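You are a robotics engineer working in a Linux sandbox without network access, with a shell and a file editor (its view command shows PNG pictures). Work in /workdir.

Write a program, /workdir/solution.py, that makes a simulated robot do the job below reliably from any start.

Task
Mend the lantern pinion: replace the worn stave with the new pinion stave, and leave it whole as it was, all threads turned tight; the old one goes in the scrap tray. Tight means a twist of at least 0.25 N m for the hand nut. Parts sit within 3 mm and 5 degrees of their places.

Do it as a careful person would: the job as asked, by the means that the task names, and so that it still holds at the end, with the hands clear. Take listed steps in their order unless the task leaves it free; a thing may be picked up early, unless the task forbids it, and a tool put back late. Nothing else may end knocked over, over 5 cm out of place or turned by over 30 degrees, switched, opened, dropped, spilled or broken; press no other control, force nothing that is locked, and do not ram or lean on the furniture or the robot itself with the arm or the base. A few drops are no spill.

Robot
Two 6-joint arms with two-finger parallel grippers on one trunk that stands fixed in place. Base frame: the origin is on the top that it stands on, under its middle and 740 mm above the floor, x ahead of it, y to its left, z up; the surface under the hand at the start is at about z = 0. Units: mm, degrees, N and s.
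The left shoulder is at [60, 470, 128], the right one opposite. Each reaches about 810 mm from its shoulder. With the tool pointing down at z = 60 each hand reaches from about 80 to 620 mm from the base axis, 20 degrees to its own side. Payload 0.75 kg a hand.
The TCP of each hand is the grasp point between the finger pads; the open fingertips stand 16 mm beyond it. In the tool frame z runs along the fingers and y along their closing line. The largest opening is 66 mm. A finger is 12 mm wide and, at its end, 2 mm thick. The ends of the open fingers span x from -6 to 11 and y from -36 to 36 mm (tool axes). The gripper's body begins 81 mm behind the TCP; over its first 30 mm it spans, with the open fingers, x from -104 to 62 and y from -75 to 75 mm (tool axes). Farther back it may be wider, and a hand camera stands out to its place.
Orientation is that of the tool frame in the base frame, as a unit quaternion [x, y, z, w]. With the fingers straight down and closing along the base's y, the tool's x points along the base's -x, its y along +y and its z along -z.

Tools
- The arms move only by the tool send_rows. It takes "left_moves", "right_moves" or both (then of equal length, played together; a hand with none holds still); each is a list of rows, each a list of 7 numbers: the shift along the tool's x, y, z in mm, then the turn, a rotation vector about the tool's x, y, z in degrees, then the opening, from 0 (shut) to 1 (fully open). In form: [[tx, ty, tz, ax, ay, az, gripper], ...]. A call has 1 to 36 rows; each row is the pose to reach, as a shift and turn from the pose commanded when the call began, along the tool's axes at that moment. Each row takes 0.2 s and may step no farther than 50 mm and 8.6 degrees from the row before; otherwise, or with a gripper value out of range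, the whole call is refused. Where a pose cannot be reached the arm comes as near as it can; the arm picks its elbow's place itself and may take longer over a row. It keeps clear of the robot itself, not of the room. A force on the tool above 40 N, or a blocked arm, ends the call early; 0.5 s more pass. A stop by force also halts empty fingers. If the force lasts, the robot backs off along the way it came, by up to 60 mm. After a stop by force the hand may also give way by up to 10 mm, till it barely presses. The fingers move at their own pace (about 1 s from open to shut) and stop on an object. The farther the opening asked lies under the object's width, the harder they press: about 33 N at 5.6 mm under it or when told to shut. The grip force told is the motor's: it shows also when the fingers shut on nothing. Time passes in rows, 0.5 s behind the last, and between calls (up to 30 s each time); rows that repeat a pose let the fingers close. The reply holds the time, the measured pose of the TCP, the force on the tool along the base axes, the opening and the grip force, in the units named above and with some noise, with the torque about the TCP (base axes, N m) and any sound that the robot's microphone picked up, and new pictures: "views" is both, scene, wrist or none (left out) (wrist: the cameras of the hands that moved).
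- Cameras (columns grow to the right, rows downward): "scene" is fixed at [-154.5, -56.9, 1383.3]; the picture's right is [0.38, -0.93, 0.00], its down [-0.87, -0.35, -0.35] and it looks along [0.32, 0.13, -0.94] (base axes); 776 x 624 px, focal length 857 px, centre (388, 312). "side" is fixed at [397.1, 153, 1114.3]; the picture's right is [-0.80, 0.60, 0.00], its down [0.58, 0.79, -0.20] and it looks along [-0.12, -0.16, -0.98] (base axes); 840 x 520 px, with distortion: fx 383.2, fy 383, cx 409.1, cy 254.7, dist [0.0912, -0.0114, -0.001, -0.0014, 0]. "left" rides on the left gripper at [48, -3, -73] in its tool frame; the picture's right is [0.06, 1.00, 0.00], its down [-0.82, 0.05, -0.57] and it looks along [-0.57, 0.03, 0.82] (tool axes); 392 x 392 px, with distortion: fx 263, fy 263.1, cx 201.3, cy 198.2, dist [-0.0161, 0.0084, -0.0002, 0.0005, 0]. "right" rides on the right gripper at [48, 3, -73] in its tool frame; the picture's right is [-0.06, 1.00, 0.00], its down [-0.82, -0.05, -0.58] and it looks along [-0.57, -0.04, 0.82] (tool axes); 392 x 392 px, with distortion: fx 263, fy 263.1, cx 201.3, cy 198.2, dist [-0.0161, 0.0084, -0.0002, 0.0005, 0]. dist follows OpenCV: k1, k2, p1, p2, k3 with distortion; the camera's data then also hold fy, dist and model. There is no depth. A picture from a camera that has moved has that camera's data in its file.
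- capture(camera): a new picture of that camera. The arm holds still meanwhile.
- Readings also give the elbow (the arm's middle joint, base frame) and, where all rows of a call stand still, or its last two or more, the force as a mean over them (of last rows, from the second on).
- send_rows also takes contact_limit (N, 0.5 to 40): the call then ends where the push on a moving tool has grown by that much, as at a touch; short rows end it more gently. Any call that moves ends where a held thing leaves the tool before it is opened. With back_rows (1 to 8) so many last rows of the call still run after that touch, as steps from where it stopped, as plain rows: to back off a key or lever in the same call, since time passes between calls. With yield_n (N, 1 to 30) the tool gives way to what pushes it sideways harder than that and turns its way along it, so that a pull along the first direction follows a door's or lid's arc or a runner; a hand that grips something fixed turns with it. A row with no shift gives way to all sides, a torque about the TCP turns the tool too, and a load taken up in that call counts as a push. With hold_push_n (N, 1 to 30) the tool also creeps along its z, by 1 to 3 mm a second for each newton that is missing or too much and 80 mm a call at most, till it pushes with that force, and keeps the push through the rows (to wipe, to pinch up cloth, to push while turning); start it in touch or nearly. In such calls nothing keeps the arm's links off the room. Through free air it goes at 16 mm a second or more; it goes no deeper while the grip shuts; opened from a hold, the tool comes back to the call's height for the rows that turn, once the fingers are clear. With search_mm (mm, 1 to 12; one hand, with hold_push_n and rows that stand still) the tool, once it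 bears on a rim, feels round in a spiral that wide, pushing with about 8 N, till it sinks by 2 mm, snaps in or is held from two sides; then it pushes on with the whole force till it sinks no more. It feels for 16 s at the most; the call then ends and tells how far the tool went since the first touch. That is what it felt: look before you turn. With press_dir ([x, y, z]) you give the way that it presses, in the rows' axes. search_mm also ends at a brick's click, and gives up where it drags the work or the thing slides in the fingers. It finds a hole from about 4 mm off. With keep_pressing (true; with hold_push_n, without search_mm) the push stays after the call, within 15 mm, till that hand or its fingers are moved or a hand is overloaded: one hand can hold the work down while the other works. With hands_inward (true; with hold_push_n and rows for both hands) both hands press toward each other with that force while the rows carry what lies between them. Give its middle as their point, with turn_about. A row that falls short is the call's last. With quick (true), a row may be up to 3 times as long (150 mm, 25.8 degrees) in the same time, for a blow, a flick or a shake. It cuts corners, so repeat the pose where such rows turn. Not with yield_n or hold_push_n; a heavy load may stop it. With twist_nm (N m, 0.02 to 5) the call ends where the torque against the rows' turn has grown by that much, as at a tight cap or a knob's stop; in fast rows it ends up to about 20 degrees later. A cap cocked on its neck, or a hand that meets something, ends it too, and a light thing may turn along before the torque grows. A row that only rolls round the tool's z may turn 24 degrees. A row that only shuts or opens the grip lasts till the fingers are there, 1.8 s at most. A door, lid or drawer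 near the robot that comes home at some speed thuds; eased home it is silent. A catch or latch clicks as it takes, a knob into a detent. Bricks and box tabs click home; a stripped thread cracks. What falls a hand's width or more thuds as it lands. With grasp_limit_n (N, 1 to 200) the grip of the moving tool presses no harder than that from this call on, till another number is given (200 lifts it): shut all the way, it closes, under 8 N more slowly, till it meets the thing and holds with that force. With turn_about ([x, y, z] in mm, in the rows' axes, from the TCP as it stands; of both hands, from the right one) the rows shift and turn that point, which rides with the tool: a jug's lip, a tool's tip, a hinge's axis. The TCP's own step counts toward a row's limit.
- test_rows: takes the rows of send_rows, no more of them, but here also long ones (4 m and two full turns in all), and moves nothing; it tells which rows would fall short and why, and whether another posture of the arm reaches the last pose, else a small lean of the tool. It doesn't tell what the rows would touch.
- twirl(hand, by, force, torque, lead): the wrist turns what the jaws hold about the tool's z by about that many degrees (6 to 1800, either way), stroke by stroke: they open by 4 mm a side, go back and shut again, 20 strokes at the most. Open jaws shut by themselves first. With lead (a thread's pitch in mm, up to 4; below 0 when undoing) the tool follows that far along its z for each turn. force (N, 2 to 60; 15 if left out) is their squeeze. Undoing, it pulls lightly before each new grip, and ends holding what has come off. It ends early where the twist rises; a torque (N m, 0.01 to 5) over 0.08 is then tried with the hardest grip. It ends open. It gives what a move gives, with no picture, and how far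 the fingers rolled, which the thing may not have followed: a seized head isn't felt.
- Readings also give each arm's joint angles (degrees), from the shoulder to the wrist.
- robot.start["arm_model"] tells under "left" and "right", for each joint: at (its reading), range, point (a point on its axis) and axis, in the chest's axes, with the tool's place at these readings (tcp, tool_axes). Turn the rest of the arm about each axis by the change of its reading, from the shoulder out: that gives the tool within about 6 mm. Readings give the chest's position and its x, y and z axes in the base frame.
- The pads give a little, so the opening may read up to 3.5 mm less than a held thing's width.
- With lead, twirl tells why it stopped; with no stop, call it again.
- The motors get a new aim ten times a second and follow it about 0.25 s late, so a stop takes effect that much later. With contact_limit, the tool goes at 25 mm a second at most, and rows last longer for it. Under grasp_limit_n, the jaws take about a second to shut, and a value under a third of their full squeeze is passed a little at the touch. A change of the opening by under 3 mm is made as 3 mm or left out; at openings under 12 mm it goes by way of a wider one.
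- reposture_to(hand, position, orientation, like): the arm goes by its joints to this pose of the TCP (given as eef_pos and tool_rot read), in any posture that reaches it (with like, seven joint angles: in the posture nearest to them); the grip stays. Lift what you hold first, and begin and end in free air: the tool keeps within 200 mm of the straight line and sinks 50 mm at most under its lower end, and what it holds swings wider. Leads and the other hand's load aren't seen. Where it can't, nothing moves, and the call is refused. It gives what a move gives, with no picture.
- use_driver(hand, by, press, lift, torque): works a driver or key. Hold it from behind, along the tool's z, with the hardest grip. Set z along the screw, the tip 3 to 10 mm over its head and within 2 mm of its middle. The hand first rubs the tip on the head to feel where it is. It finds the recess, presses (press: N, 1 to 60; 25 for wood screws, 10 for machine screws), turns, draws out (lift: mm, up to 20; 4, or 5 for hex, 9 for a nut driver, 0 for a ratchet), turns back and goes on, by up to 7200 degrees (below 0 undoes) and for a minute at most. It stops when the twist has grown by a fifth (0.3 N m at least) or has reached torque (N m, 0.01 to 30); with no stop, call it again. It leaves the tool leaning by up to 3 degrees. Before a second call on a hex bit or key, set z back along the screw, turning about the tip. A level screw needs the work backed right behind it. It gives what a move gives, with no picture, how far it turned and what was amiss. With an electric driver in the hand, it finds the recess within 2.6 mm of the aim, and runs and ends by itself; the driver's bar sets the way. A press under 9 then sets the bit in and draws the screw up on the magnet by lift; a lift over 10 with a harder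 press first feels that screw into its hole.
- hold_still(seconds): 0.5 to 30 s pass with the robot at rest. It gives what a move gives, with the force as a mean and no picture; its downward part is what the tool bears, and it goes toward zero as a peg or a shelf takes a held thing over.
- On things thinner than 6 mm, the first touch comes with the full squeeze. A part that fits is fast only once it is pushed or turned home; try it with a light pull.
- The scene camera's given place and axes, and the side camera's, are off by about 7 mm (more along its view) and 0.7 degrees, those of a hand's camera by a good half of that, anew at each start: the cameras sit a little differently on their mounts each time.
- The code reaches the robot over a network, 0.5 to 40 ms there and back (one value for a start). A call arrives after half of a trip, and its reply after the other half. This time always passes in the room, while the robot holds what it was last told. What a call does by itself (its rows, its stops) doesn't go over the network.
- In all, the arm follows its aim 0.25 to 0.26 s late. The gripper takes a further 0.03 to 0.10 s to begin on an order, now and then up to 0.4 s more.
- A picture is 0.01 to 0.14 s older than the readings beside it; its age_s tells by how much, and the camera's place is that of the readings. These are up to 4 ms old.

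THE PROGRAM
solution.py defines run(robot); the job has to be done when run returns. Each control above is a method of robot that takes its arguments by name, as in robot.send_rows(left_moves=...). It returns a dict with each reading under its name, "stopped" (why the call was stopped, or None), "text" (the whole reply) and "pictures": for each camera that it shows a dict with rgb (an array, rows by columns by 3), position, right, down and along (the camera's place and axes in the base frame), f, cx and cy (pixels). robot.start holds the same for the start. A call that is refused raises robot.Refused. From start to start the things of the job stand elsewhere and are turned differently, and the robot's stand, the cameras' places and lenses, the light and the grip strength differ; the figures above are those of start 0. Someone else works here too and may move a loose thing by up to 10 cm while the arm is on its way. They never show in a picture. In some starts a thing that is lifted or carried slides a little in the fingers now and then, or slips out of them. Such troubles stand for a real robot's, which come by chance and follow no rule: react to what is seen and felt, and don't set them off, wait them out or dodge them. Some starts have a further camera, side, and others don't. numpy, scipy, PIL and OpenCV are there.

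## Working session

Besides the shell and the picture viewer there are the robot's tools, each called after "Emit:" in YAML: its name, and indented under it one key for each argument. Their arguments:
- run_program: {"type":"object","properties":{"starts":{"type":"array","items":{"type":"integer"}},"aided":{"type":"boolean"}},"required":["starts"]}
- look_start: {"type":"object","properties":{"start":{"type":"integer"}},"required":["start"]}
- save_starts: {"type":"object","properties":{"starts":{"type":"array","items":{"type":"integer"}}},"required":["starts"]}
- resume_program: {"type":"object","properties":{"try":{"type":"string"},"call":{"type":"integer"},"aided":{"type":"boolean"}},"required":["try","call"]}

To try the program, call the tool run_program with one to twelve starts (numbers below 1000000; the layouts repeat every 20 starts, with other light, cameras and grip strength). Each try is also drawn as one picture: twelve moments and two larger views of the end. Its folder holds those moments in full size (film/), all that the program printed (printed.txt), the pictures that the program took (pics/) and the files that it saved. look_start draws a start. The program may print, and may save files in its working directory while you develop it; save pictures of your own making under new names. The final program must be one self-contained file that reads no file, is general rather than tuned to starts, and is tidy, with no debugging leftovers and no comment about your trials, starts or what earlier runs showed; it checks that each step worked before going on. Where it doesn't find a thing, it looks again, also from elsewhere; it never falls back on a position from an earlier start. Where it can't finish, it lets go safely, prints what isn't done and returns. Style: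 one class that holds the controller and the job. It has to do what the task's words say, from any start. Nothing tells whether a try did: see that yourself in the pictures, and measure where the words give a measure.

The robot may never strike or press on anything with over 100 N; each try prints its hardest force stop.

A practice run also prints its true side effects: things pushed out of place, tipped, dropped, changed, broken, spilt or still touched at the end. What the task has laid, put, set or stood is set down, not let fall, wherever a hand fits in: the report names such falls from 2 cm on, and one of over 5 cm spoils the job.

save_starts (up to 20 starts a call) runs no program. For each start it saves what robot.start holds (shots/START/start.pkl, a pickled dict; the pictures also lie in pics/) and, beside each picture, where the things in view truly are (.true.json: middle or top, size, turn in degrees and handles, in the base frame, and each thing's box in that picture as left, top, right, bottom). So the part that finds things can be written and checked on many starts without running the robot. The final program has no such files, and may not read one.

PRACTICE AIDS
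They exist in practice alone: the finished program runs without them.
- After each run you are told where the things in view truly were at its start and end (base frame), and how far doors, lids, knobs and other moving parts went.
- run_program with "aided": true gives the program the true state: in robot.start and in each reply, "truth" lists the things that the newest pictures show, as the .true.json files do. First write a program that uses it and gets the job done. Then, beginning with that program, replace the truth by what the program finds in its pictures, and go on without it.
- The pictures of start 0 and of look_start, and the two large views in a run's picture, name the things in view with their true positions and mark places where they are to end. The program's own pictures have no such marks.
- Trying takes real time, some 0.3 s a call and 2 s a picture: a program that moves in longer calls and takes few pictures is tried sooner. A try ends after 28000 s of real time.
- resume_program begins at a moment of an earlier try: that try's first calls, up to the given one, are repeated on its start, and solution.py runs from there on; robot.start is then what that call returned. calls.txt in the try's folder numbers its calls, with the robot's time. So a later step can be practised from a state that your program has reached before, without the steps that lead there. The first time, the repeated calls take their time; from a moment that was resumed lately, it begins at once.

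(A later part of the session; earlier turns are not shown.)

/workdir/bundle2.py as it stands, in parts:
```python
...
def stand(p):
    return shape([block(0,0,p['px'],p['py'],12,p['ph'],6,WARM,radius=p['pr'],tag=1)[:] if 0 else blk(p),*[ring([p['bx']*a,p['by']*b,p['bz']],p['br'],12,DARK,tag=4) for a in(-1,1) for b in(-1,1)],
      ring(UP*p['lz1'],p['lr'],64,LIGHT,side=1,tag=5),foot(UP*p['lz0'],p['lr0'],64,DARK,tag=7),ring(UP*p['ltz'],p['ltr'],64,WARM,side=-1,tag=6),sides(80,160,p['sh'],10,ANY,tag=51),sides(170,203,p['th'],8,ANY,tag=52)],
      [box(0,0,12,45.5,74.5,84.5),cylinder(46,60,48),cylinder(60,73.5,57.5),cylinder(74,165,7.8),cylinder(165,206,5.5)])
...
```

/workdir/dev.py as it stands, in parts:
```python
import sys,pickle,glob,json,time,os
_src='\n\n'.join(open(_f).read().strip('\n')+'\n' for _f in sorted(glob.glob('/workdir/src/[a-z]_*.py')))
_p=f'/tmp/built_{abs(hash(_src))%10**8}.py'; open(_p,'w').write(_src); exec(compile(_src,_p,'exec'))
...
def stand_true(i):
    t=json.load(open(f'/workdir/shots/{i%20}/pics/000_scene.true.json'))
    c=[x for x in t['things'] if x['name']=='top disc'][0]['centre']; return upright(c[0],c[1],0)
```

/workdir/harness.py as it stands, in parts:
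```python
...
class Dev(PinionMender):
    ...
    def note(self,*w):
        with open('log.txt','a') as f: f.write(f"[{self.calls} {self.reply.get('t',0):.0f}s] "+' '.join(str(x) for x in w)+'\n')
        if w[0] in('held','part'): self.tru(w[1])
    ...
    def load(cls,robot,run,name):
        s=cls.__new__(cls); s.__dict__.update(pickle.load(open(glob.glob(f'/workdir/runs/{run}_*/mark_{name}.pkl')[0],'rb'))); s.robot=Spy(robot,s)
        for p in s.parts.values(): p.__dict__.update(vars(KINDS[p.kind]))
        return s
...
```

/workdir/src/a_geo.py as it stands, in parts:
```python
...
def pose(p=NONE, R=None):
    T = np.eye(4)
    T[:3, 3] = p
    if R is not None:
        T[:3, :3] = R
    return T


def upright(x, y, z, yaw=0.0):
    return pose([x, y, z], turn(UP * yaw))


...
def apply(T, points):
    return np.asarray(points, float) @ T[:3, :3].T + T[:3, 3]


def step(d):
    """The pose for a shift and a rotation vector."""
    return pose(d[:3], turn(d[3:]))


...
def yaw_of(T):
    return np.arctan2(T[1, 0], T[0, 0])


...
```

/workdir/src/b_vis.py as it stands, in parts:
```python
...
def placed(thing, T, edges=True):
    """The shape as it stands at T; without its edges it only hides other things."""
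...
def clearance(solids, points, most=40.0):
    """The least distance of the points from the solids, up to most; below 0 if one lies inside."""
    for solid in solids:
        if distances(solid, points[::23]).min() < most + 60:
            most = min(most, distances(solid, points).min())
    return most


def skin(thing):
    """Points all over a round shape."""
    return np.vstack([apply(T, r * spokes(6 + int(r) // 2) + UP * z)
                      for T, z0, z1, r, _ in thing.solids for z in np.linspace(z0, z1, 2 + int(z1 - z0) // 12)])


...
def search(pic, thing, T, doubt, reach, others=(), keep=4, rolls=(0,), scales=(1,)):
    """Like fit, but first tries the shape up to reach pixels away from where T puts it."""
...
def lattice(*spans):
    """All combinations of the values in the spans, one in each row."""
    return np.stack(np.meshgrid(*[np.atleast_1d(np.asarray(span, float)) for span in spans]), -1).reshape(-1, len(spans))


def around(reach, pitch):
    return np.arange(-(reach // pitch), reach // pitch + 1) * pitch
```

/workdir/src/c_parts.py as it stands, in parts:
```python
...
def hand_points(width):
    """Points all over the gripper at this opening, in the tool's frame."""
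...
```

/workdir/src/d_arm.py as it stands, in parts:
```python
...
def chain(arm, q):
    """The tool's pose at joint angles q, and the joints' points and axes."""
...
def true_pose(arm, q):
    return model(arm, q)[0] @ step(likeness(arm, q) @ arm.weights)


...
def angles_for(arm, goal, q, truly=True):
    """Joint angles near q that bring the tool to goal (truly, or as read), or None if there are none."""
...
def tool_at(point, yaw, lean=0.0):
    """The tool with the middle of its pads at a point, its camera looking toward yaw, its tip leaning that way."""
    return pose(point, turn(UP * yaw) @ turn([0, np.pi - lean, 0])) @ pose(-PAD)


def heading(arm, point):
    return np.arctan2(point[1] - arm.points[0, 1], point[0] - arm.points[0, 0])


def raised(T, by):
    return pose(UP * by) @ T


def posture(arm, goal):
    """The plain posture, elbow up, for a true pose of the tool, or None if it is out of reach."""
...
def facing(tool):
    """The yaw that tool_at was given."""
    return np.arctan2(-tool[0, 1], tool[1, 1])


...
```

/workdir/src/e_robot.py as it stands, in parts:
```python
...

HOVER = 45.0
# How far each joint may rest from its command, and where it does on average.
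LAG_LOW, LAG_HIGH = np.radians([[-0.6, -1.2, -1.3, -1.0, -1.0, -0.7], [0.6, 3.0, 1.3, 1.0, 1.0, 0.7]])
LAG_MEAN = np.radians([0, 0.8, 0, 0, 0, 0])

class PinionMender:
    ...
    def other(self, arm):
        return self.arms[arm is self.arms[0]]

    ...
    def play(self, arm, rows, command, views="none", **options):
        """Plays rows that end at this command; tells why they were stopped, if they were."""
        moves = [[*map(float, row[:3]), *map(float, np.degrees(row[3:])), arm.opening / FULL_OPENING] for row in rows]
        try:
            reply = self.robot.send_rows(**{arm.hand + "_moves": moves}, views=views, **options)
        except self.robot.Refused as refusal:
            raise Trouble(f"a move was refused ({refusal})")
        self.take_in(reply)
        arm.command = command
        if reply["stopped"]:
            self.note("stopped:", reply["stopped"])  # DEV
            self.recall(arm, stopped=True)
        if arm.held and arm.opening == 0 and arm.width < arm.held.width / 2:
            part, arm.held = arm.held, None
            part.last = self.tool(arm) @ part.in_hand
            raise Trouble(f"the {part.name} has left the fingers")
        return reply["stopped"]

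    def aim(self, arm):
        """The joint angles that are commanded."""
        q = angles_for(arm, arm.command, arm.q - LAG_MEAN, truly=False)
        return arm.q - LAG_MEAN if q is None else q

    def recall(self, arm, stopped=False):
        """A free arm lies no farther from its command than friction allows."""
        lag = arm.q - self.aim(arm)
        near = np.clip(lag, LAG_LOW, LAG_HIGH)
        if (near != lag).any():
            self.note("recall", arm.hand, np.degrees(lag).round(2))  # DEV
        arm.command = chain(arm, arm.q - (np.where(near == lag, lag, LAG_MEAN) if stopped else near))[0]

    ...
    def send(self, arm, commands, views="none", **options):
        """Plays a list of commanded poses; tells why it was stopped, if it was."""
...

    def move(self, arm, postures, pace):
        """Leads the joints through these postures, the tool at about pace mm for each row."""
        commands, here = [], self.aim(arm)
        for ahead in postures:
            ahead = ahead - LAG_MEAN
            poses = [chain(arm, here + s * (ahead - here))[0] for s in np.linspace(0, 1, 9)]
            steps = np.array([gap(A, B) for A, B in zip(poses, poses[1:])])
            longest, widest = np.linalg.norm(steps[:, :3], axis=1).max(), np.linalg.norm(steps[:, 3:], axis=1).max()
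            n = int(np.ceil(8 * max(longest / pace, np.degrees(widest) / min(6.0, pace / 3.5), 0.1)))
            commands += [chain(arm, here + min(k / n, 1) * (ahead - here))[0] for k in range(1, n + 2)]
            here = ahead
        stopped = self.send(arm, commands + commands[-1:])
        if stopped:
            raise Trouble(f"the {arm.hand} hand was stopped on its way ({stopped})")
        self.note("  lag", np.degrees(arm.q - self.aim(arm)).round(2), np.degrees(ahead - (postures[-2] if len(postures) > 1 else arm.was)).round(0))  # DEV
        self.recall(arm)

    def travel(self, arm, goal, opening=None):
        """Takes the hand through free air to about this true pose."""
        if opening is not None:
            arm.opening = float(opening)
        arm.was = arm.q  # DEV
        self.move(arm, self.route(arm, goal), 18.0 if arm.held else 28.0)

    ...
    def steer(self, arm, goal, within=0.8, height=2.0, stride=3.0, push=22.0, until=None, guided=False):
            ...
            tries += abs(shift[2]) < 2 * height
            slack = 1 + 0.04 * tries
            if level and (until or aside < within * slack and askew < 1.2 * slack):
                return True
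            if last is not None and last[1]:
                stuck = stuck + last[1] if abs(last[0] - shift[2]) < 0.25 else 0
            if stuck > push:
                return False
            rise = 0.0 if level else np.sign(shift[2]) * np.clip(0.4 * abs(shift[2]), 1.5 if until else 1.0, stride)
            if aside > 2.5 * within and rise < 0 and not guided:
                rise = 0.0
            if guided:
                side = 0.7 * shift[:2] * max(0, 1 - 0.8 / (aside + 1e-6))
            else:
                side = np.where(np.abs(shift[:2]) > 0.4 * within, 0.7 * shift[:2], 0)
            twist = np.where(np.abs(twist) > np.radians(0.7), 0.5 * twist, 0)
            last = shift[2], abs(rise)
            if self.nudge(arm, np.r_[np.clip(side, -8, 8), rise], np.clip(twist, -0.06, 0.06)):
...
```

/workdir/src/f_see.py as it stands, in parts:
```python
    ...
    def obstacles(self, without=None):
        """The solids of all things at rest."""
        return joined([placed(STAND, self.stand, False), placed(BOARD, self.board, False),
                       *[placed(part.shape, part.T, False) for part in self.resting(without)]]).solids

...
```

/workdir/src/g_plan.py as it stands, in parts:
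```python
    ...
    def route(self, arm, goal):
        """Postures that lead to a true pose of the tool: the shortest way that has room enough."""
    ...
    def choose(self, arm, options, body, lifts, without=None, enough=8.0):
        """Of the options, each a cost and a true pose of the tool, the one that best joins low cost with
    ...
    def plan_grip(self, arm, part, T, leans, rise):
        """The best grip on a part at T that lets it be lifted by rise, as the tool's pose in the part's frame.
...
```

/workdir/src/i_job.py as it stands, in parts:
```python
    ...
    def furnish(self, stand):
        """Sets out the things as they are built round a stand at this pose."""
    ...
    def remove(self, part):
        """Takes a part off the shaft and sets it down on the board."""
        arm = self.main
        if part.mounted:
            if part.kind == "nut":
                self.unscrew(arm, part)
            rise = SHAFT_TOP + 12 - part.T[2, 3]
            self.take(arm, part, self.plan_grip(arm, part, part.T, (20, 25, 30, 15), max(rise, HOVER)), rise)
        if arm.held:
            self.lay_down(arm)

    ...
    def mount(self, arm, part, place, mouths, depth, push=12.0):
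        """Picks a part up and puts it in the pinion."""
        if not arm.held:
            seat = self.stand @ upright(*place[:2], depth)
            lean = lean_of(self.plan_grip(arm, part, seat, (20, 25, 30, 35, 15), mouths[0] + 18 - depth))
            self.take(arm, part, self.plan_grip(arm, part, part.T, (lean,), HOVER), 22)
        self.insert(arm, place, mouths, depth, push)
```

Emit:
run_program:
  starts: [0]
  aided: true

```text
start 0: the program crashed; ended at 409 s after 374 calls; force stops 0; side effects: pinion top is still touched; picture: runs/015_start0/film.png
truly, at the start (base frame, mm): pinion stave middle [300.0, -245.0, 55.0], turned -90.0 degrees; pinion stave middle [290.0, -81.0, 104.0], turned -90.0 degrees; pinion stave middle [326.0, -60.0, 104.0], turned -90.0 degrees; pinion stave middle [326.0, -19.0, 104.0], turned -90.0 degrees; pinion stave middle [290.0, 1.0, 104.0], turned -90.0 degrees; pinion stave middle [255.0, -19.0, 104.0], turned -90.0 degrees; top disc middle [290.0, -40.0, 151.0], turned -90.0 degrees; thick washer middle [290.0, -40.0, 172.0], turned -90.0 degrees; hand nut middle [290.0, -40.0, 185.0], turned -90.0 degrees; thread cap middle [290.0, -40.0, 206.0], turned -90.0 degrees; worn stave middle [255.0, -60.0, 104.0], turned -90.0 degrees; scrap tray top [260.0, 230.0, 16.0], turned -90.0 degrees; pinion stand middle [290.0, -40.0, 109.0], turned -90.0 degrees; pinion repair board middle [345.0, -40.0, 12.0], turned -90.0 degrees; scrap tray middle [260.0, 230.0, 28.0], turned -90.0 degrees
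truly, at the end (base frame, mm): pinion stave middle [300.0, -245.0, 55.0], turned -90.0 degrees; pinion stave middle [289.0, -82.0, 104.0], turned -90.0 degrees; pinion stave middle [325.0, -62.0, 104.0], turned -90.0 degrees; pinion stave middle [325.0, -21.0, 104.0], turned -90.0 degrees; pinion stave middle [289.0, 0.0, 104.0], turned -90.0 degrees; pinion stave middle [253.0, -21.0, 104.0], turned -90.0 degrees; top disc middle [290.0, -42.0, 239.0], turned -90.0 degrees; thick washer middle [309.0, -369.0, 16.0], turned -135.0 degrees; hand nut middle [225.0, -235.0, 21.0], turned 174.0 degrees; thread cap middle [237.0, -173.0, 22.0], turned -97.0 degrees; worn stave middle [254.0, -62.0, 104.0], turned -90.0 degrees; scrap tray top [260.0, 230.0, 16.0], turned -90.0 degrees; scrap tray middle [260.0, 230.0, 28.0], turned -90.0 degrees; pinion stand middle [289.0, -41.0, 109.0], turned -90.0 degrees; pinion repair board middle [345.0, -40.0, 12.0], turned -90.0 degrees; pinion leaflet middle [643.0, 222.0, 133.0], turned -90.0 degrees
MARK learnt 16
MARK cap_off 84
MARK nut_off 247
MARK washer_off 315
Traceback (most recent call last):
  File "solution.py", line 8, in run
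    s.remove(P[n]); s.mark(n.split()[-1]+'_off')
    ~~~~~~~~^^^^^^
  File "/tmp/built_62404040.py", line 1389, in remove
    self.lay_down(arm)
    ~~~~~~~~~~~~~^^^^^
  File "/tmp/built_62404040.py", line 1238, in lay_down
    spot = self.free_spot(arm) @ part.in_hand
           ~~~~~~~~~~~~~~^^^^^
  File "/tmp/built_62404040.py", line 1178, in free_spot
    return self.choose(arm, options, hand_points(part.opening), (6, 25, HOVER + 10), enough=12.0)
           ~~~~~~~~~~~^^^^^^^^^^^^^^^^^^^^^^^^^^^^^^^^^^^^^^^^^^^^^^^^^^^^^^^^^^^^^^^^^^^^^^^^^^^
  File "/tmp/built_62404040.py", line 1153, in choose
    raise Trouble(f"the {arm.hand} hand finds no room")
RuntimeError: the right hand finds no room
```

```bash
cd /workdir; grep -v "  steer\|  lag" runs/015_start0/log.txt | cut -c1-190
```

```text
[0 0s] fingers left 90 90
[0 0s] route left [220. 114. 270.] (0, 1) [0. 0. 0.] [40. 40.]
[2 5s] look left 493 528 moved [ 4.97  4.2  -1.74] strain 1.1
[2 5s] route left [244.  61. 280.] (0, 1) [0. 0. 0.] [40. 40.]
[4 8s] look left 433 468 moved [-0.53  0.26 -0.1 ] strain 0.8
[4 8s] route left [207. 143. 230.] (0, 1) [0. 0. 0.] [40. 40.]
[6 11s] look left 443 494 moved [ 0.27 -0.44  0.09] strain 0.9
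[6 11s] route left [212. 132. 160.] (0, 1) [0. 0. 0.] [40. 40.]
[7 14s] recall left [ 0.11  1.37 -0.62 -0.73  1.01  0.06]
[8 14s] look left 489 566 moved [-0.12 -0.86 -0.33] strain 1.4
[8 14s] fingers right 96 96
[8 14s] route right [ 210. -189.  270.] (0, 1) [0. 0. 0.] [40. 40.]
[10 18s] look right 440 496 moved [-0.23 -1.31 -1.47] strain 0.2
[10 18s] route right [ 238. -138.  280.] (0, 1) [0. 0. 0.] [40. 40.]
[12 22s] look right 342 401 moved [-0.13  0.47  0.19] strain 0.8
[12 22s] route right [ 195. -217.  230.] (0, 1) [0. 0. 0.] [40. 40.]
[14 24s] look right 435 489 moved [ 0.16  0.28 -0.18] strain 0.7
[14 24s] route right [ 201. -207.  160.] (0, 1) [0. 0. 0.] [40. 40.]
[15 26s] recall right [-0.35  0.23 -0.34  0.71  0.66 -1.11]
[16 27s] look right 450 526 moved [ 0.65  0.84 -0.23] strain 1.6
[16 27s] MARK learnt call 16
[16 27s] chosen right [290. -41. 217.] yaw 68 lean 20 cost room ease [ 0.3  8.  48.2]
[16 27s] route right [290. -41. 262.] (0, 1) [0. 0. 0.] [40. 36.]
[18 31s] look right 126 140 moved [-0.26 -0.24 -0.06] strain 0.7
[18 31s] part thread cap 18 26 [-0.   0.3  0.5] [-0.  0.  0.] [290.  -39.7 196.5]
      true [290.0, -40.0, 206.0] yaw -90.0 tilt 0
[27 38s] look right 121 140 moved [-0.01 -0.01  0.06] strain 0.3
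[27 38s] part thread cap 22 26 [ 0.   0.2 -0. ] [-0.  0.  0.] [290.  -39.8 196.5]
      true [290.0, -40.0, 206.0] yaw -90.0 tilt 0
[44 50s] send_rows {'views': 'none'} t: 50.8 | left_contact_force: [1.8, -2.5, -1.4] | left_grip_width: 66.0 | left_grip_force: 0.0 | right_contact_force: [1.0, -0.4, -3.6] | right_grip_widt
[48 54s] stand moved [-0.97 -1.12  0.13]
[48 54s] look right 118 134 moved [-0.01  0.02 -0.01] strain 0.4
[48 54s] held thread cap (10, 11) (10, 11) False [ 0.2  0.2 -0.1] [ 0.4 -0.2  0. ] at [291.  -39.1 226.1] 1.8 0.1
      true [291.0, -40.0, 235.0] yaw -89.0 tilt 1
[48 54s] chosen right [ 235. -176.   34.] yaw 59 lean 19 cost room ease [ 3.6 12.  13.1]
[48 54s] route right [ 235. -176.   66.] (9, 14) [0. 0. 0.] [20. 30.]
[50 61s] look right 114 177 moved [-0.07  0.51  0.22] strain 1.1
[50 61s] held thread cap (11, 11) (11, 11) False [ 0.   0.1 -0.3] [ 0.3 -0.1  0. ] at [ 237.4 -171.9   55.2] 2.1 -7.9
      true [237.0, -172.0, 64.0] yaw -97.0 tilt 1
[84 87s] look right 144 223 moved [ 0.07 -0.    0.18] strain 0.6
[84 87s] part thread cap 24 26 [-0.3  0.5 -0. ] [0. 0. 0.] [ 236.9 -172.8   12. ]
      true [237.0, -173.0, 22.0] yaw -97.0 tilt 0
[84 87s] MARK cap_off call 84
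[84 87s] route right [289. -41. 223.] (2, 17) [0. 0. 0.] [23. 17.]
[85 92s] recall right [-0.59 -5.74  7.33  0.38 -4.87 -0.15]
[86 92s] look right 222 261 moved [ 0.18  0.03 -0.07] strain 1.0
[86 92s] part hand nut 88 116 [0.2 0.1 0.4] [-0.   0.1  1. ] [289.2 -40.9 176.4]
      true [289.0, -41.0, 185.0] yaw -90.0 tilt 0
[94 98s] look right 182 205 moved [ 0.11 -0.    0.02] strain 0.6
[94 98s] part hand nut 71 113 [-0.1 -0.1  0.4] [0.  0.1 0.4] [289.  -41.2 176.8]
      true [289.0, -41.0, 185.0] yaw -90.0 tilt 0
[101 105s] look left 458 569 moved [ 0.2  -0.06 -0.16] strain 0.9
[102 106s] look right 276 294 moved [0.44 0.12 0.1 ] strain 1.4
[102 106s] part hand nut 134 177 [0.2 0.3 0.1] [ 0.  -0.1 -0.6] [289.  -40.8 176.9]
      true [289.0, -41.0, 185.0] yaw -90.0 tilt 0
[104 110s] stroke -11.3 z 176.99 w 34.0 M [ 0.36 -0.25 -0.08] [ 0.7  0.5 -0.1]
[105 113s] stroke -298.5 z 178.44 w 33.9 M [ 0.43 -0.22 -0.06] [-1.  -1.1 -0.5]
[108 119s] look left 472 568 moved [ 0.07 -0.08  0.01] strain 0.5
[109 120s] look right 284 304 moved [ 0.04 -0.05  0.01] strain 0.3
[109 120s] part hand nut 136 172 [-0.1  0.2 -0.3] [ 0.1 -0.   0.5] [289.  -40.9 178.1]
      true [289.0, -41.0, 186.0] yaw -139.0 tilt 0
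[111 123s] stroke -11.5 z 178.15 w 33.9 M [-0.37  0.08 -0.08] [ 7.7 14.3  7.3]
[112 127s] stroke -289.3 z 179.55 w 33.9 M [ 0.58 -0.19 -0.11] [-4.7 -5.6 -2.9]
[115 133s] look left 474 566 moved [ 0.1  -0.17  0.02] strain 0.7
[116 134s] look right 288 307 moved [ 0.03  0.08 -0.11] strain 0.5
[116 134s] part hand nut 128 172 [-0.3 -0.   0.1] [ 0.   0.1 -1. ] [289.  -40.8 179.7]
      true [289.0, -41.0, 188.0] yaw 161.0 tilt 0
[124 142s] stroke -11.3 z 179.74 w 33.9 M [ 0.61 -0.15 -0.07] [ -9.5 -15.4 -10.8]
[125 145s] stroke -288.9 z 181.14 w 33.9 M [ 0.04  0.42 -0.05] [3.9 8.9 2.6]
[128 152s] look left 470 569 moved [ 0.03 -0.05 -0.04] strain 0.4
[129 153s] look right 276 301 moved [0.   0.02 0.01] strain 0.3
[129 153s] part hand nut 119 172 [-0.  -0.4  0.1] [0.1 0.  0.3] [288.8 -40.8 181.2]
      true [289.0, -41.0, 189.0] yaw 101.0 tilt 0
[134 158s] stroke -11.6 z 181.28 w 33.9 M [ 0.13 -0.07 -0.1 ] [-2.9 -6.1 -0.1]
[135 162s] stroke -288.1 z 182.68 w 33.9 M [ 0.16  0.47 -0.07] [5.2 5.6 6. ]
[138 168s] look left 476 567 moved [ 0.01 -0.02 -0.02] strain 0.3
[139 169s] look right 288 313 moved [ 0.05  0.02 -0.03] strain 0.4
[139 169s] part hand nut 129 172 [ 0.1 -0.2 -0.3] [ 0.   0.  -0.1] [289.  -40.9 182.4]
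      true [289.0, -41.0, 191.0] yaw 41.0 tilt 0
[145 176s] stroke -11.7 z 182.46 w 33.9 M [ 0.44 -0.04 -0.06] [-2.5 -2.1  0.5]
[146 179s] stroke -288.6 z 183.87 w 33.9 M [-0.08  0.32 -0.06] [ 6.2 11.5  6.5]
[149 186s] look left 473 568 moved [ 0.01 -0.01  0.  ] strain 0.2
[150 187s] look right 278 299 moved [-0.02 -0.05 -0.01] strain 0.4
[150 187s] part hand nut 117 170 [0.2 0.  0.1] [-0.2  0.1 -0.4] [289.  -40.9 183.9]
      true [289.0, -41.0, 192.0] yaw -19.0 tilt 0
[156 193s] stroke -11.5 z 183.99 w 33.9 M [ 0.36 -0.18 -0.09] [ -6.6 -12.4   1.1]
[157 196s] stroke -288.7 z 185.4 w 33.9 M [ 0.57  0.02 -0.08] [ -9.4 -18.9  -2.8]
[160 203s] look left 474 566 moved [-0.04 -0.04 -0.  ] strain 0.3
[161 204s] look right 289 314 moved [-0.02  0.06 -0.01] strain 0.3
[161 204s] part hand nut 126 170 [0.1 0.3 0.1] [-0.1 -0.1 -0. ] [288.9 -40.8 185.5]
      true [289.0, -41.0, 194.0] yaw -79.0 tilt 0
[165 209s] stroke -11.5 z 185.53 w 33.9 M [-0.16  0.02 -0.1 ] [1.8 5.6 3.2]
[166 212s] stroke -288.8 z 186.93 w 33.9 M [-0.37  0.26 -0.07] [ 4.9 11.8 10.1]
[169 219s] look left 476 566 moved [ 0.02 -0.03  0.03] strain 0.2
[170 220s] look right 280 300 moved [-0.    0.    0.12] strain 0.6
[170 220s] part hand nut 121 172 [-0.   0.2  0. ] [-0.  -0.1 -0.6] [289.1 -40.9 186.9]
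      true [289.0, -41.0, 195.0] yaw -139.0 tilt 0
[176 226s] stroke -11.4 z 187.0 w 33.9 M [ 0.61 -0.16 -0.1 ] [-10.1 -20.5  -9.6]
[177 230s] stroke -289.3 z 187.0 w 33.9 M [-0.34  0.2   0.  ] [3.1 7.  4.4]
[184 236s] chosen right [289. -42. 208.] yaw 42 lean 20 cost room ease [ 1.  8. 48.]
[184 236s] route right [289. -42. 253.] (0, 1) [0. 0. 0.] [14. 33.]
[185 244s] recall right [-0.62  0.47  1.31  0.59 -1.09 -0.3 ]
[186 244s] look right 104 121 moved [-0.19  0.08 -0.03] strain 0.6
[186 244s] part hand nut 78 111 [-0.3  0.1 -0.6] [ 0.  -0.1  0.9] [289.1 -40.8 186.4]
      true [289.0, -41.0, 195.0] yaw 162.0 tilt 0
[194 250s] look right 122 136 moved [0.08 0.04 0.03] strain 0.2
[194 250s] part hand nut 71 112 [-0.2  0.2  0.1] [-0.1 -0.1 -0.1] [289.2 -40.9 186.6]
      true [289.0, -41.0, 195.0] yaw 162.0 tilt 0
[220 270s] look right 116 132 moved [-0.07 -0.02 -0.12] strain 0.6
[220 270s] held hand nut (63, 86) (70, 86) False [-0.7  1.6 -0.5] [ 1.5  0.4 -0.5] at [290.7 -40.8 217.8] 1.5 -78.5
      true [290.0, -42.0, 227.0] yaw 162.0 tilt 1
[220 270s] chosen right [ 225. -237.   35.] yaw 55 lean 19 cost room ease [ 5.7 12.  13.3]
[220 270s] route right [ 225. -237.   67.] (9, 1) [0. 0. 0.] [12. 33.]
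[222 278s] look right 129 165 moved [0.04 0.39 0.7 ] strain 1.7
[222 278s] held hand nut (72, 86) (72, 86) False [-0.3  0.4 -0.4] [0.4 0.3 0.3] at [ 226.6 -232.9   42. ] 1.0 -65.9
      true [226.0, -234.0, 52.0] yaw 174.0 tilt 1
[247 297s] look right 170 229 moved [-0.17  0.02  0.15] strain 1.0
[247 297s] part hand nut 87 115 [-0.3 -1.2 -0. ] [-0.1 -0.1 -0.4] [ 225.1 -234.8   12. ]
      true [225.0, -235.0, 21.0] yaw 174.0 tilt 0
[247 297s] MARK nut_off call 247
[247 297s] chosen right [289. -42. 187.] yaw 68 lean 20 cost room ease [ 0.3  8.  48.5]
[247 297s] route right [289. -42. 232.] (2, 1) [0. 0. 0.] [22. 27.]
[248 302s] recall right [-0.82 -1.52  2.19  0.71 -1.43 -0.36]
[249 303s] look right 145 168 moved [0.1  0.03 0.  ] strain 0.3
[249 303s] part washer 68 75 [ 0.1 -0.   0.2] [ 0.1  0.  -0. ] [289.1 -41.1 168.2]
      true [289.0, -41.0, 172.0] yaw -90.0 tilt 0
[261 312s] look right 145 166 moved [0.03 0.14 0.12] strain 0.5
[261 312s] part washer 71 75 [ 0.1 -0.  -0.1] [-0.  0.  0.] [289.1 -41.2 168.1]
      true [289.0, -41.0, 172.0] yaw -90.0 tilt 0
[291 334s] look right 144 179 moved [-0.05 -0.06 -0.05] strain 0.3
[291 334s] held washer (66, 72) (67, 72) False [ 0.2  0.3 -0.4] [-0.2  0.1  0. ] at [289.  -40.8 218.1] 0.8 0.2
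      true [289.0, -41.0, 222.0] yaw -90.0 tilt 1
[291 334s] chosen right [ 306. -370.   33.] yaw 22 lean 21 cost room ease [ 9.9 12.  10.5]
[291 334s] route right [ 306. -370.   65.] (2, 1) [0. 0. 0.] [20. 40.]
[292 342s] recall right [-0.37  0.93  0.34  2.73 -0.67 -2.23]
[293 343s] look right 64 64 moved [ 0.36 -0.44  0.6 ] strain 1.4
[293 343s] held washer (72, 75) (74, 76) False [ 0.2  0.2 -2.6] [ 3.  -1.6  0. ] at [ 305.8 -367.    39. ] 3.7 -45.1
      true [306.0, -367.0, 43.0] yaw -135.0 tilt 3
[315 360s] look right 81 81 moved [ 0.02 -0.09  0.2 ] strain 0.8
[315 360s] part washer 76 86 [-0.  -0.1  0.1] [ 0.1 -0.2  0. ] [ 307.9 -369.5   12.1]
      true [309.0, -369.0, 16.0] yaw -135.0 tilt 0
[315 360s] MARK washer_off call 315
[315 360s] chosen right [289. -42. 170.] yaw 68 lean 20 cost room ease [ 0.3  8.  45.5]
[315 360s] route right [289. -42. 215.] (2, 21) [0. 0. 0.] [19. 26.]
[317 367s] look right 205 242 moved [ 0.01 -0.01  0.12] strain 0.3
[317 367s] part top disc 160 185 [-0.  -0.   0.1] [-0.  -0.  -0.1] [289.  -41.1 134.1]
      true [289.0, -41.0, 151.0] yaw -90.0 tilt 0
[328 375s] look right 202 237 moved [-0.    0.02 -0.  ] strain 0.3
[328 375s] part top disc 160 182 [ 0. -0.  0.] [-0.1  0.   0. ] [289.  -41.2 134.1]
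      true [289.0, -41.0, 151.0] yaw -90.0 tilt 0
[374 409s] look right 14 18 moved [0. 0. 0.] strain 0.4
[374 409s] held top disc (127, 155) (129, 155) False [ 0.2  0.3 -0. ] [ 0.3 -0.2 -0.3] at [289.3 -41.5 222.2] 0.6 -0.3
      true [290.0, -42.0, 239.0] yaw -90.0 tilt 1
```

```bash
cd /workdir; awk -F'[[ ]' '$2>=222 && $2<=262' runs/015_start0/log.txt | cut -c1-150; grep "  lag" runs/015_start0/log.txt; grep send_rows runs/015_start0/log.txt | cut -c150-900
```

```text
[222 278s] look right 129 165 moved [0.04 0.39 0.7 ] strain 1.7
[222 278s] held hand nut (72, 86) (72, 86) False [-0.3  0.4 -0.4] [0.4 0.3 0.3] at [ 226.6 -232.9   42. ] 1.0 -65.9
[222 278s]   steer [ -0.1  -2.1 -30. ] [-1.   0.1 -0. ] [ 6.  11.  -2.2] [-0.19  0.97  0.16  0.77 -0.63 -0.35]
[223 279s]   steer [ -1.4  -1.1 -28.3] [-1.2  0.5  0.1] [6.6 5.7 1.2] [-0.4   0.4   0.36  0.93 -1.07 -0.58]
[224 280s]   steer [ -1.2  -1.2 -27.8] [-1.2  0.8  0.1] [-1.5 -3.8  1.7] [-0.59 -0.36  0.44  1.1  -1.06 -0.82]
[225 281s]   steer [ -0.9  -1.1 -25.4] [-0.9  0.7  0. ] [0.  1.6 5.9] [-0.39 -0.73  0.5   0.97 -1.15 -0.64]
[226 281s]   steer [ -1.1  -1.1 -21.3] [-0.5  0.4  0.1] [ 0.8 -0.5  4.3] [-0.66 -0.6   0.38  1.53 -1.06 -1.26]
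[227 282s]   steer [ -0.8  -1.2 -17.7] [-0.5  0.4  0.1] [ 2.5 -0.2  7.1] [-0.59 -0.65  0.33  1.51 -0.93 -1.17]
[228 283s]   steer [ -0.7  -1.3 -13.8] [-0.5  0.4  0.1] [2.2 0.9 6.7] [-0.53 -0.64  0.3   1.5  -0.9  -1.13]
[229 284s]   steer [ -0.3  -0.9 -10.2] [-0.5  0.4  0.1] [1.2 2.2 7. ] [-0.36 -0.66  0.23  1.42 -0.81 -0.91]
[230 284s]   steer [-0.5 -1.1 -5.9] [-0.5  0.4 -0.1] [0.3 2.2 6.3] [-0.4  -0.53  0.18  1.56 -0.88 -1.19]
[231 285s]   steer [ 0.  -0.6 -3.5] [-0.5  0.4 -0.1] [0.7 1.4 6.8] [-0.37 -0.65  0.33  1.57 -0.95 -1.17]
[232 286s]   steer [ 0.  -0.7 -2.4] [-0.5  0.4  0. ] [1.3 0.7 7.1] [-0.35 -0.67  0.25  1.56 -0.8  -1.06]
[233 286s]   steer [ 0.2 -0.7 -1.3] [-0.5  0.4  0.1] [2.8 1.8 7. ] [-0.32 -0.78  0.26  1.58 -0.75 -0.92]
[234 287s]   steer [ 0.2 -0.5  0.5] [-0.6  0.5  0.1] [0.9 2.2 6.9] [-0.31 -0.78  0.37  1.51 -0.92 -0.96]
[235 289s]   steer [ 0.  0. 27.] [0. 0. 0.] [-2.7  0.1 -1.5] [-0.45 -0.77  0.36  2.15 -0.92 -1.62]
[236 289s]   steer [ 0.7  2.7 27.9] [ 0.8 -0.2  0. ] [ 1.4  0.3 -4.8] [-0.46  0.11  0.79  1.5  -1.48 -1.13]
[237 290s]   steer [ 2.9  4.  27.3] [ 1.2 -0.7 -0. ] [ -0.4   1.3 -10. ] [-0.34  0.61  1.16  1.41 -1.4  -0.97]
[238 291s]   steer [ 1.3  3.  23.1] [ 1.1 -0.5  0.1] [  1.4  -0.9 -12.1] [-0.29  0.7   1.1   0.81 -0.97 -0.35]
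[239 292s]   steer [ 1.2  0.6 17.9] [ 0.5 -0.3 -0.3] [ 0.5  1.  -9.6] [-0.1   0.63  1.15  0.8  -1.08 -0.59]
[240 292s]   steer [ 0.7  0.3 13.7] [ 0.3 -0.2 -0.5] [ -0.7   0.8 -11. ] [-0.2   0.65  1.33  1.07 -1.47 -1.02]
[241 293s]   steer [ 0.1 -0.4  9.3] [ 0.3 -0.3 -0.5] [  0.1  -0.2 -11.9] [-0.24  0.9   1.22  1.1  -1.58 -1.09]
[242 294s]   steer [ 0.4 -0.4  5.8] [ 0.3 -0.3 -0.5] [ -0.6  -0.3 -11.6] [-0.22  0.86  1.3   1.15 -1.64 -1.12]
[243 294s]   steer [ 0.3 -0.3  3.2] [ 0.3 -0.3 -0.5] [  0.   -0.7 -11.6] [-0.23  0.79  1.28  1.11 -1.52 -1.12]
[244 295s]   steer [ 0.4 -0.1  1.7] [ 0.3 -0.3 -0.5] [ -0.8   0.3 -11.7] [-0.25  0.72  1.35  1.12 -1.55 -1.14]
[245 296s]   steer [ 0.2 -0.   0. ] [ 0.3 -0.3 -0.5] [ -0.8  -0.2 -11.3] [-0.28  0.7   1.3   1.09 -1.45 -1.1 ]
[246 297s]   steer [ 0.3  0.  -1.5] [ 0.3 -0.2 -0.2] [  0.8  -1.6 -11.1] [-0.19  0.64  1.37  0.91 -1.52 -0.62]
[247 297s] look right 170 229 moved [-0.17  0.02  0.15] strain 1.0
[247 297s] part hand nut 87 115 [-0.3 -1.2 -0. ] [-0.1 -0.1 -0.4] [ 225.1 -234.8   12. ]
[247 297s] MARK nut_off call 247
[247 297s] chosen right [289. -42. 187.] yaw 68 lean 20 cost room ease [ 0.3  8.  48.5]
[247 297s] route right [289. -42. 232.] (2, 1) [0. 0. 0.] [22. 27.]
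[248 302s]   lag [-0.82 -1.52  2.19  0.71 -1.43 -0.36] [  7.  31. -59.   1.  26.  -6.]
[248 302s] recall right [-0.82 -1.52  2.19  0.71 -1.43 -0.36]
[249 303s] look right 145 168 moved [0.1  0.03 0.  ] strain 0.3
[249 303s] part washer 68 75 [ 0.1 -0.   0.2] [ 0.1  0.  -0. ] [289.1 -41.1 168.2]
[249 303s]   steer [ -0.9   7.4 -39.8] [-1.7  0.3  0.5] [ -7.3 -14.5  -9. ] [-0.58 -1.17  1.23  0.7  -0.97 -0.4 ]
[250 304s]   steer [  0.7   2.4 -40. ] [-0.8  0.3  0.6] [ -7.3 -15.9  -7.7] [-0.42 -1.3   1.36  0.53 -0.95 -0.09]
[251 304s]   steer [  0.3   0.9 -36.8] [-0.4  0.3  0.5] [ -6.  -10.6  -3.8] [-0.45 -1.32  1.24  0.61 -0.81 -0.22]
[252 305s]   steer [ -0.2  -0.6 -34.7] [-0.4  0.4  0.3] [-2.  -6.5 -0.3] [-0.46 -1.12  0.6   0.62 -0.39 -0.4 ]
[253 306s]   steer [ -0.8  -2.  -33.7] [-0.6  0.5  0.4] [1.8 2.7 7.9] [-0.44 -0.97 -0.12  0.62 -0.08 -0.32]
[254 306s]   steer [ -0.3  -1.2 -27.2] [-0.4  0.3  0.4] [2.7 5.5 7. ] [-0.43 -0.65 -0.15  0.64 -0.08 -0.25]
[255 307s]   steer [ -0.4  -1.1 -23.2] [-0.4  0.3  0.4] [2.5 4.5 6.2] [-0.38 -0.5  -0.36  0.61 -0.   -0.18]
[256 308s]   steer [  0.1  -0.  -16.6] [-0.1  0.2  0.4] [3.4 7.8 6.7] [-0.32 -0.39 -0.09  0.55 -0.09 -0.16]
[257 309s]   steer [ -0.1  -0.4 -12.7] [-0.2  0.2  0.4] [3.6 5.5 7.1] [-0.33 -0.38 -0.1   0.58 -0.19 -0.15]
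[258 309s]   steer [-0.  -0.3 -9.6] [-0.2  0.2  0.4] [3.7 7.2 5.5] [-0.33 -0.4  -0.24  0.59 -0.05 -0.19]
[259 310s]   steer [ 0.1  0.1 -5. ] [-0.2  0.2  0.4] [3.1 6.7 7. ] [-0.34 -0.45 -0.03  0.59 -0.17 -0.13]
[260 311s]   steer [ 0.1 -0.1 -3.6] [-0.3  0.3  0.4] [3.6 6.3 7.1] [-0.32 -0.49 -0.07  0.55 -0.19 -0.16]
[261 312s] look right 145 166 moved [0.03 0.14 0.12] strain 0.5
[261 312s] part washer 71 75 [ 0.1 -0.  -0.1] [-0.  0.  0.] [289.1 -41.2 168.1]
[261 312s]   steer [  0.2  -0.  -15.8] [-0.2  0.2  0.4] [3.5 5.  6.3] [-0.33 -0.46 -0.06  0.57 -0.16 -0.17]
[262 313s]   steer [  0.2  -0.2 -12.4] [-0.3  0.3  0.4] [4.3 5.6 7.1] [-0.31 -0.49 -0.12  0.55 -0.16 -0.1 ]
[1 5s]   lag [ 0.36 -0.17 -0.12 -0.69  0.49  0.35] [ 66.  14.   5.  -0. -32.   0.]
[3 8s]   lag [ 0.01  0.04  0.5  -0.3   0.55 -0.39] [  1.   5.  -5.  -2. -11.   3.]
[5 11s]   lag [ 0.28  1.53 -0.55 -0.77  0.72  0.56] [  0. -18.  28.   0. -12.   1.]
[7 14s]   lag [ 0.11  1.37 -0.62 -0.73  1.01  0.06] [ -0.  -5.  24.  -1. -39.   1.]
[9 18s]   lag [ 0.19  0.64 -0.13 -0.28  0.11  0.46] [  2. -34.  61.   0. -41. -60.]
[11 21s]   lag [ 0.1  -0.92  0.82 -0.16  0.32  0.16] [ -0.   4.  -4.   1. -11.  -1.]
[13 24s]   lag [ 0.21  0.49 -0.16 -0.19  0.1  -0.  ] [ -0. -17.  24.   0.  -7.  -0.]
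[15 26s]   lag [-0.35  0.23 -0.34  0.71  0.66 -1.11] [ -0.  -5.  23.   0. -36.  -0.]
[17 30s]   lag [-0.16 -0.97  1.2   0.31 -0.38  0.15] [ -1.  45. -72.   2.  47.  -6.]
[49 60s]   lag [-0.06 -1.01 -0.24  0.07  0.25  0.03] [ -0.   5.   5.  -0. -11.   0.]
[85 92s]   lag [-0.59 -5.74  7.33  0.38 -4.87 -0.15] [  1.  13. -16.   0.   3.   1.]
[185 244s]   lag [-0.62  0.47  1.31  0.59 -1.09 -0.3 ] [  3. -15.  19.  -8. -22. 184.]
[221 277s]   lag [-0.16  0.98  0.14  0.76 -0.63 -0.33] [-11. -16.  56.   9. -41. -25.]
[248 302s]   lag [-0.82 -1.52  2.19  0.71 -1.43 -0.36] [  7.  31. -59.   1.  26.  -6.]
[292 342s]   lag [-0.37  0.93  0.34  2.73 -0.67 -2.23] [-39. -33.  83.  -3. -51.   6.]
[316 366s]   lag [-0.4  -0.43  0.92 -0.15 -0.14 -0.02] [  1.  11. -10.  -0.  -1.   1.]
orce: [1.0, -0.4, -3.6] | right_grip_width: 20.2 | right_grip_force: 32.5 | heard: pop
```

```bash
cd /workdir; cat > ed.py <<'E'
"""rep(file, old, new): exact, unique replacement in src files"""
import glob
def rep(old,new,count=1):
    hits=[f for f in glob.glob('/workdir/src/[a-z]_*.py') if old in open(f).read()]
    assert len(hits)==1,(len(hits),old[:60])
    s=open(hits[0]).read(); assert count==0 or s.count(old)==count,(s.count(old),old[:60])
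    open(hits[0],'w').write(s.replace(old,new))
def redef(name,new,indent=''):
    """replaces a whole function or method"""
    import re
    head=f'\n{indent}def {name}('
    hits=[f for f in glob.glob('/workdir/src/[a-z]_*.py') if head in '\n'+open(f).read()]
    assert len(hits)==1,(hits,name)
    s='\n'+open(hits[0]).read(); a=s.index(head)+1
    m=re.compile(r'\n+(?= {0,%d}\S)'%len(indent)).search(s,a); b=m.start() if m else len(s.rstrip('\n'))
    s=s[:a]+new.strip('\n')+s[b:] if new.strip() else s[:a]+s[b:].lstrip('\n')
    open(hits[0],'w').write(s[1:])
def meth(name,new): redef(name,new,'    ')
E
python - <<'E'
from ed import *
rep('''# How far each joint may rest from its command, and where it does on average.
LAG_LOW, LAG_HIGH = np.radians([[-0.6, -1.2, -1.3, -1.0, -1.0, -0.7], [0.6, 3.0, 1.3, 1.0, 1.0, 0.7]])
LAG_MEAN = np.radians([0, 0.8, 0, 0, 0, 0])''','''# About how far each joint stops short of its command.
FRICTION = np.radians([0.15, 0.75, 0.5, 0.3, 0.45, 0.3])''')
meth('aim','''
    def aim(self, arm):
        """The joint angles that are commanded."""
        q = angles_for(arm, arm.command, arm.q, truly=False)
        return arm.q if q is None else q
''')
meth('recall','')
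rep('''            self.recall(arm, stopped=True)''','''            arm.command = chain(arm, arm.q)[0]''')
meth('move','''
    def move(self, arm, postures, pace):
        """Leads the joints through these postures, the tool at about pace mm for each row."""
        commands, here, last = [], self.aim(arm), arm.q
        for wanted in postures:
            lead = FRICTION * np.tanh((wanted - last) / (2 * FRICTION))
            ahead = wanted + lead
            poses = [chain(arm, here + s * (ahead - here))[0] for s in np.linspace(0, 1, 9)]
            steps = np.array([gap(A, B) for A, B in zip(poses, poses[1:])])
            longest, widest = np.linalg.norm(steps[:, :3], axis=1).max(), np.linalg.norm(steps[:, 3:], axis=1).max()
            n = int(np.ceil(8 * max(longest / pace, np.degrees(widest) / min(6.0, pace / 3.5), 0.1)))
            commands += [chain(arm, here + min(k / n, 1) * (ahead - here))[0] for k in range(1, n + 2)]
            here, last = ahead, wanted
        stopped = self.send(arm, commands + commands[-1:])
        if stopped:
            raise Trouble(f"the {arm.hand} hand was stopped on its way ({stopped})")
        self.note("  lag", (self.tool(arm) - true_pose(arm, wanted))[:3, 3].round(1), np.degrees(arm.q - wanted).round(2), np.degrees(lead).round(2))  # DEV
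        arm.command = arm.command @ step(0.7 * gap(arm.command, chain(arm, arm.q + lead)[0]))
''')
rep("        arm.was = arm.q  # DEV\n","")
rep('''            rise = 0.0 if level else np.sign(shift[2]) * np.clip(0.4 * abs(shift[2]), 1.5 if until else 1.0, stride)
''','''            least = {None: 1.0, "below": 1.5, "above": stride}[until]
            rise = 0.0 if level else np.sign(shift[2]) * np.clip(0.45 * abs(shift[2]), least, stride)
''')
meth('free_spot','''
    def free_spots(self, arm, part, solids):
        """Places on the board with room for a part, each with a cost."""
        wide, spots = girth(part.shape), []
        for spot in apply(self.board, lattice(np.arange(wide - 105, 215 - wide, 12), around(440 - wide, 12), BOARD_TOP)):
            reach = np.hypot(*(spot - arm.points[0])[:2])
            if 240 < reach < 560 and clearance(solids, spot[None] + UP * 10, wide + 28) >= wide + 28:
                spots.append((np.linalg.norm(spot - self.stand[:3, 3]) / 40 + max(0, reach - 440, 310 - reach) / 25, spot))
        return spots

    def free_spot(self, arm):
        """The tool's pose for setting down what it holds; the best place is kept for the top disc."""
        part, tool, disc = arm.held, self.tool(arm), self.parts["top disc"]
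        solids = self.obstacles()
        if disc.mounted:
            kept = sorted(self.free_spots(arm, disc, solids), key=lambda option: option[0])[:1]
            solids += [solid for _, spot in kept for solid in placed(disc.shape, pose(spot)).solids]
        turned = yaw_of(tool @ part.in_hand) - facing(tool)
        options = [(cost, upright(*spot, heading(arm, spot) + turned) @ inv(part.in_hand))
                   for cost, spot in self.free_spots(arm, part, solids)]
        return self.choose(arm, options, hand_points(part.opening), (6, 25, HOVER + 10), enough=12.0)
''')
rep('''def skin(thing):''','''def girth(thing):
    return max(solid[3] for solid in thing.solids)


def skin(thing):''')
rep("(20, 25, 30, 15), max(rise","LEANS, max(rise")
rep("(20, 25, 30, 35, 15), mouths","LEANS, mouths")
rep("HOVER = 45.0\n","HOVER = 45.0\nLEANS = (14, 18, 22, 26, 30, 35)\n")
E
cat > t7.py <<'E'
from harness import *
for i in (0,10,13,19):
  class R: 
    start=pickle.load(open(f'/workdir/shots/{i}/start.pkl','rb')); Refused=KeyError
  s=Dev(R); s.note=lambda *a: print(*a); s.furnish(stand_true(i)); P=s.parts; print('layout',i)
  t=time.time(); arm=s.main; o=s.other(arm)
  def go(a,g): s.route(a,g); a.q=posture(a,g)
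  y=heading(o,s.stand[:3,3]); o.q=posture(o,tool_at([*(s.stand[:2,3]-185*np.array([np.cos(y),np.sin(y)])),150],y,np.radians(40)))
  for n in('thread cap','hand nut','washer','top disc'):
    p=P[n]; g=s.plan_grip(arm,p,p.T,LEANS,max(45,218-p.T[2,3])); arm.q=posture(arm,raised(p.T@g,218-p.T[2,3])); p.in_hand=inv(g); p.T=None; p.mounted=False; arm.held=p; arm.width=p.width
    G=s.free_spot(arm); go(arm,raised(G,32)); p.T=G@p.in_hand; arm.held=None
  print(time.time()-t)
E
python t7.py
```

```text
layout 0
chosen right [290. -40. 217.] yaw 68 lean 14 cost room ease [ 0.3  8.  38.4]
chosen right [ 400. -160.   33.] yaw 42 lean 14 cost room ease [ 4.9 12.  29.4]
route right [ 400. -160.   65.] (10, 1) [0. 0. 0.] [13. 30.]
chosen right [290. -40. 197.] yaw 90 lean 14 cost room ease [ 1.4  7.4 40.1]
chosen right [ 214. -172.   33.] yaw 63 lean 14 cost room ease [ 3.8 12.  20.5]
route right [ 214. -172.   65.] (8, 13) [0. 0. 0.] [13. 23.]
chosen right [290. -40. 187.] yaw 68 lean 14 cost room ease [ 0.3  8.  43.8]
chosen right [ 447. -112.   31.] yaw 43 lean 14 cost room ease [ 7.8 12.  36.7]
route right [ 447. -112.   63.] (2, 21) [0. 0. 0.] [20. 12.]
chosen right [290. -40. 170.] yaw 68 lean 14 cost room ease [ 0.3  8.  40.2]Traceback (most recent call last):
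  File "/workdir/t7.py", line 11, in <module>
    G=s.free_spot(arm); go(arm,raised(G,32)); p.T=G@p.in_hand; arm.held=None
  File "/tmp/built_35599915.py", line 1183, in free_spot
    return self.choose(arm, options, hand_points(part.opening), (6, 25, HOVER + 10), enough=12.0)
           ~~~~~~~~~~~^^^^^^^^^^^^^^^^^^^^^^^^^^^^^^^^^^^^^^^^^^^^^^^^^^^^^^^^^^^^^^^^^^^^^^^^^^^
  File "/tmp/built_35599915.py", line 1150, in choose
    raise Trouble(f"the {arm.hand} hand finds no room")
RuntimeError: the right hand finds no room
```

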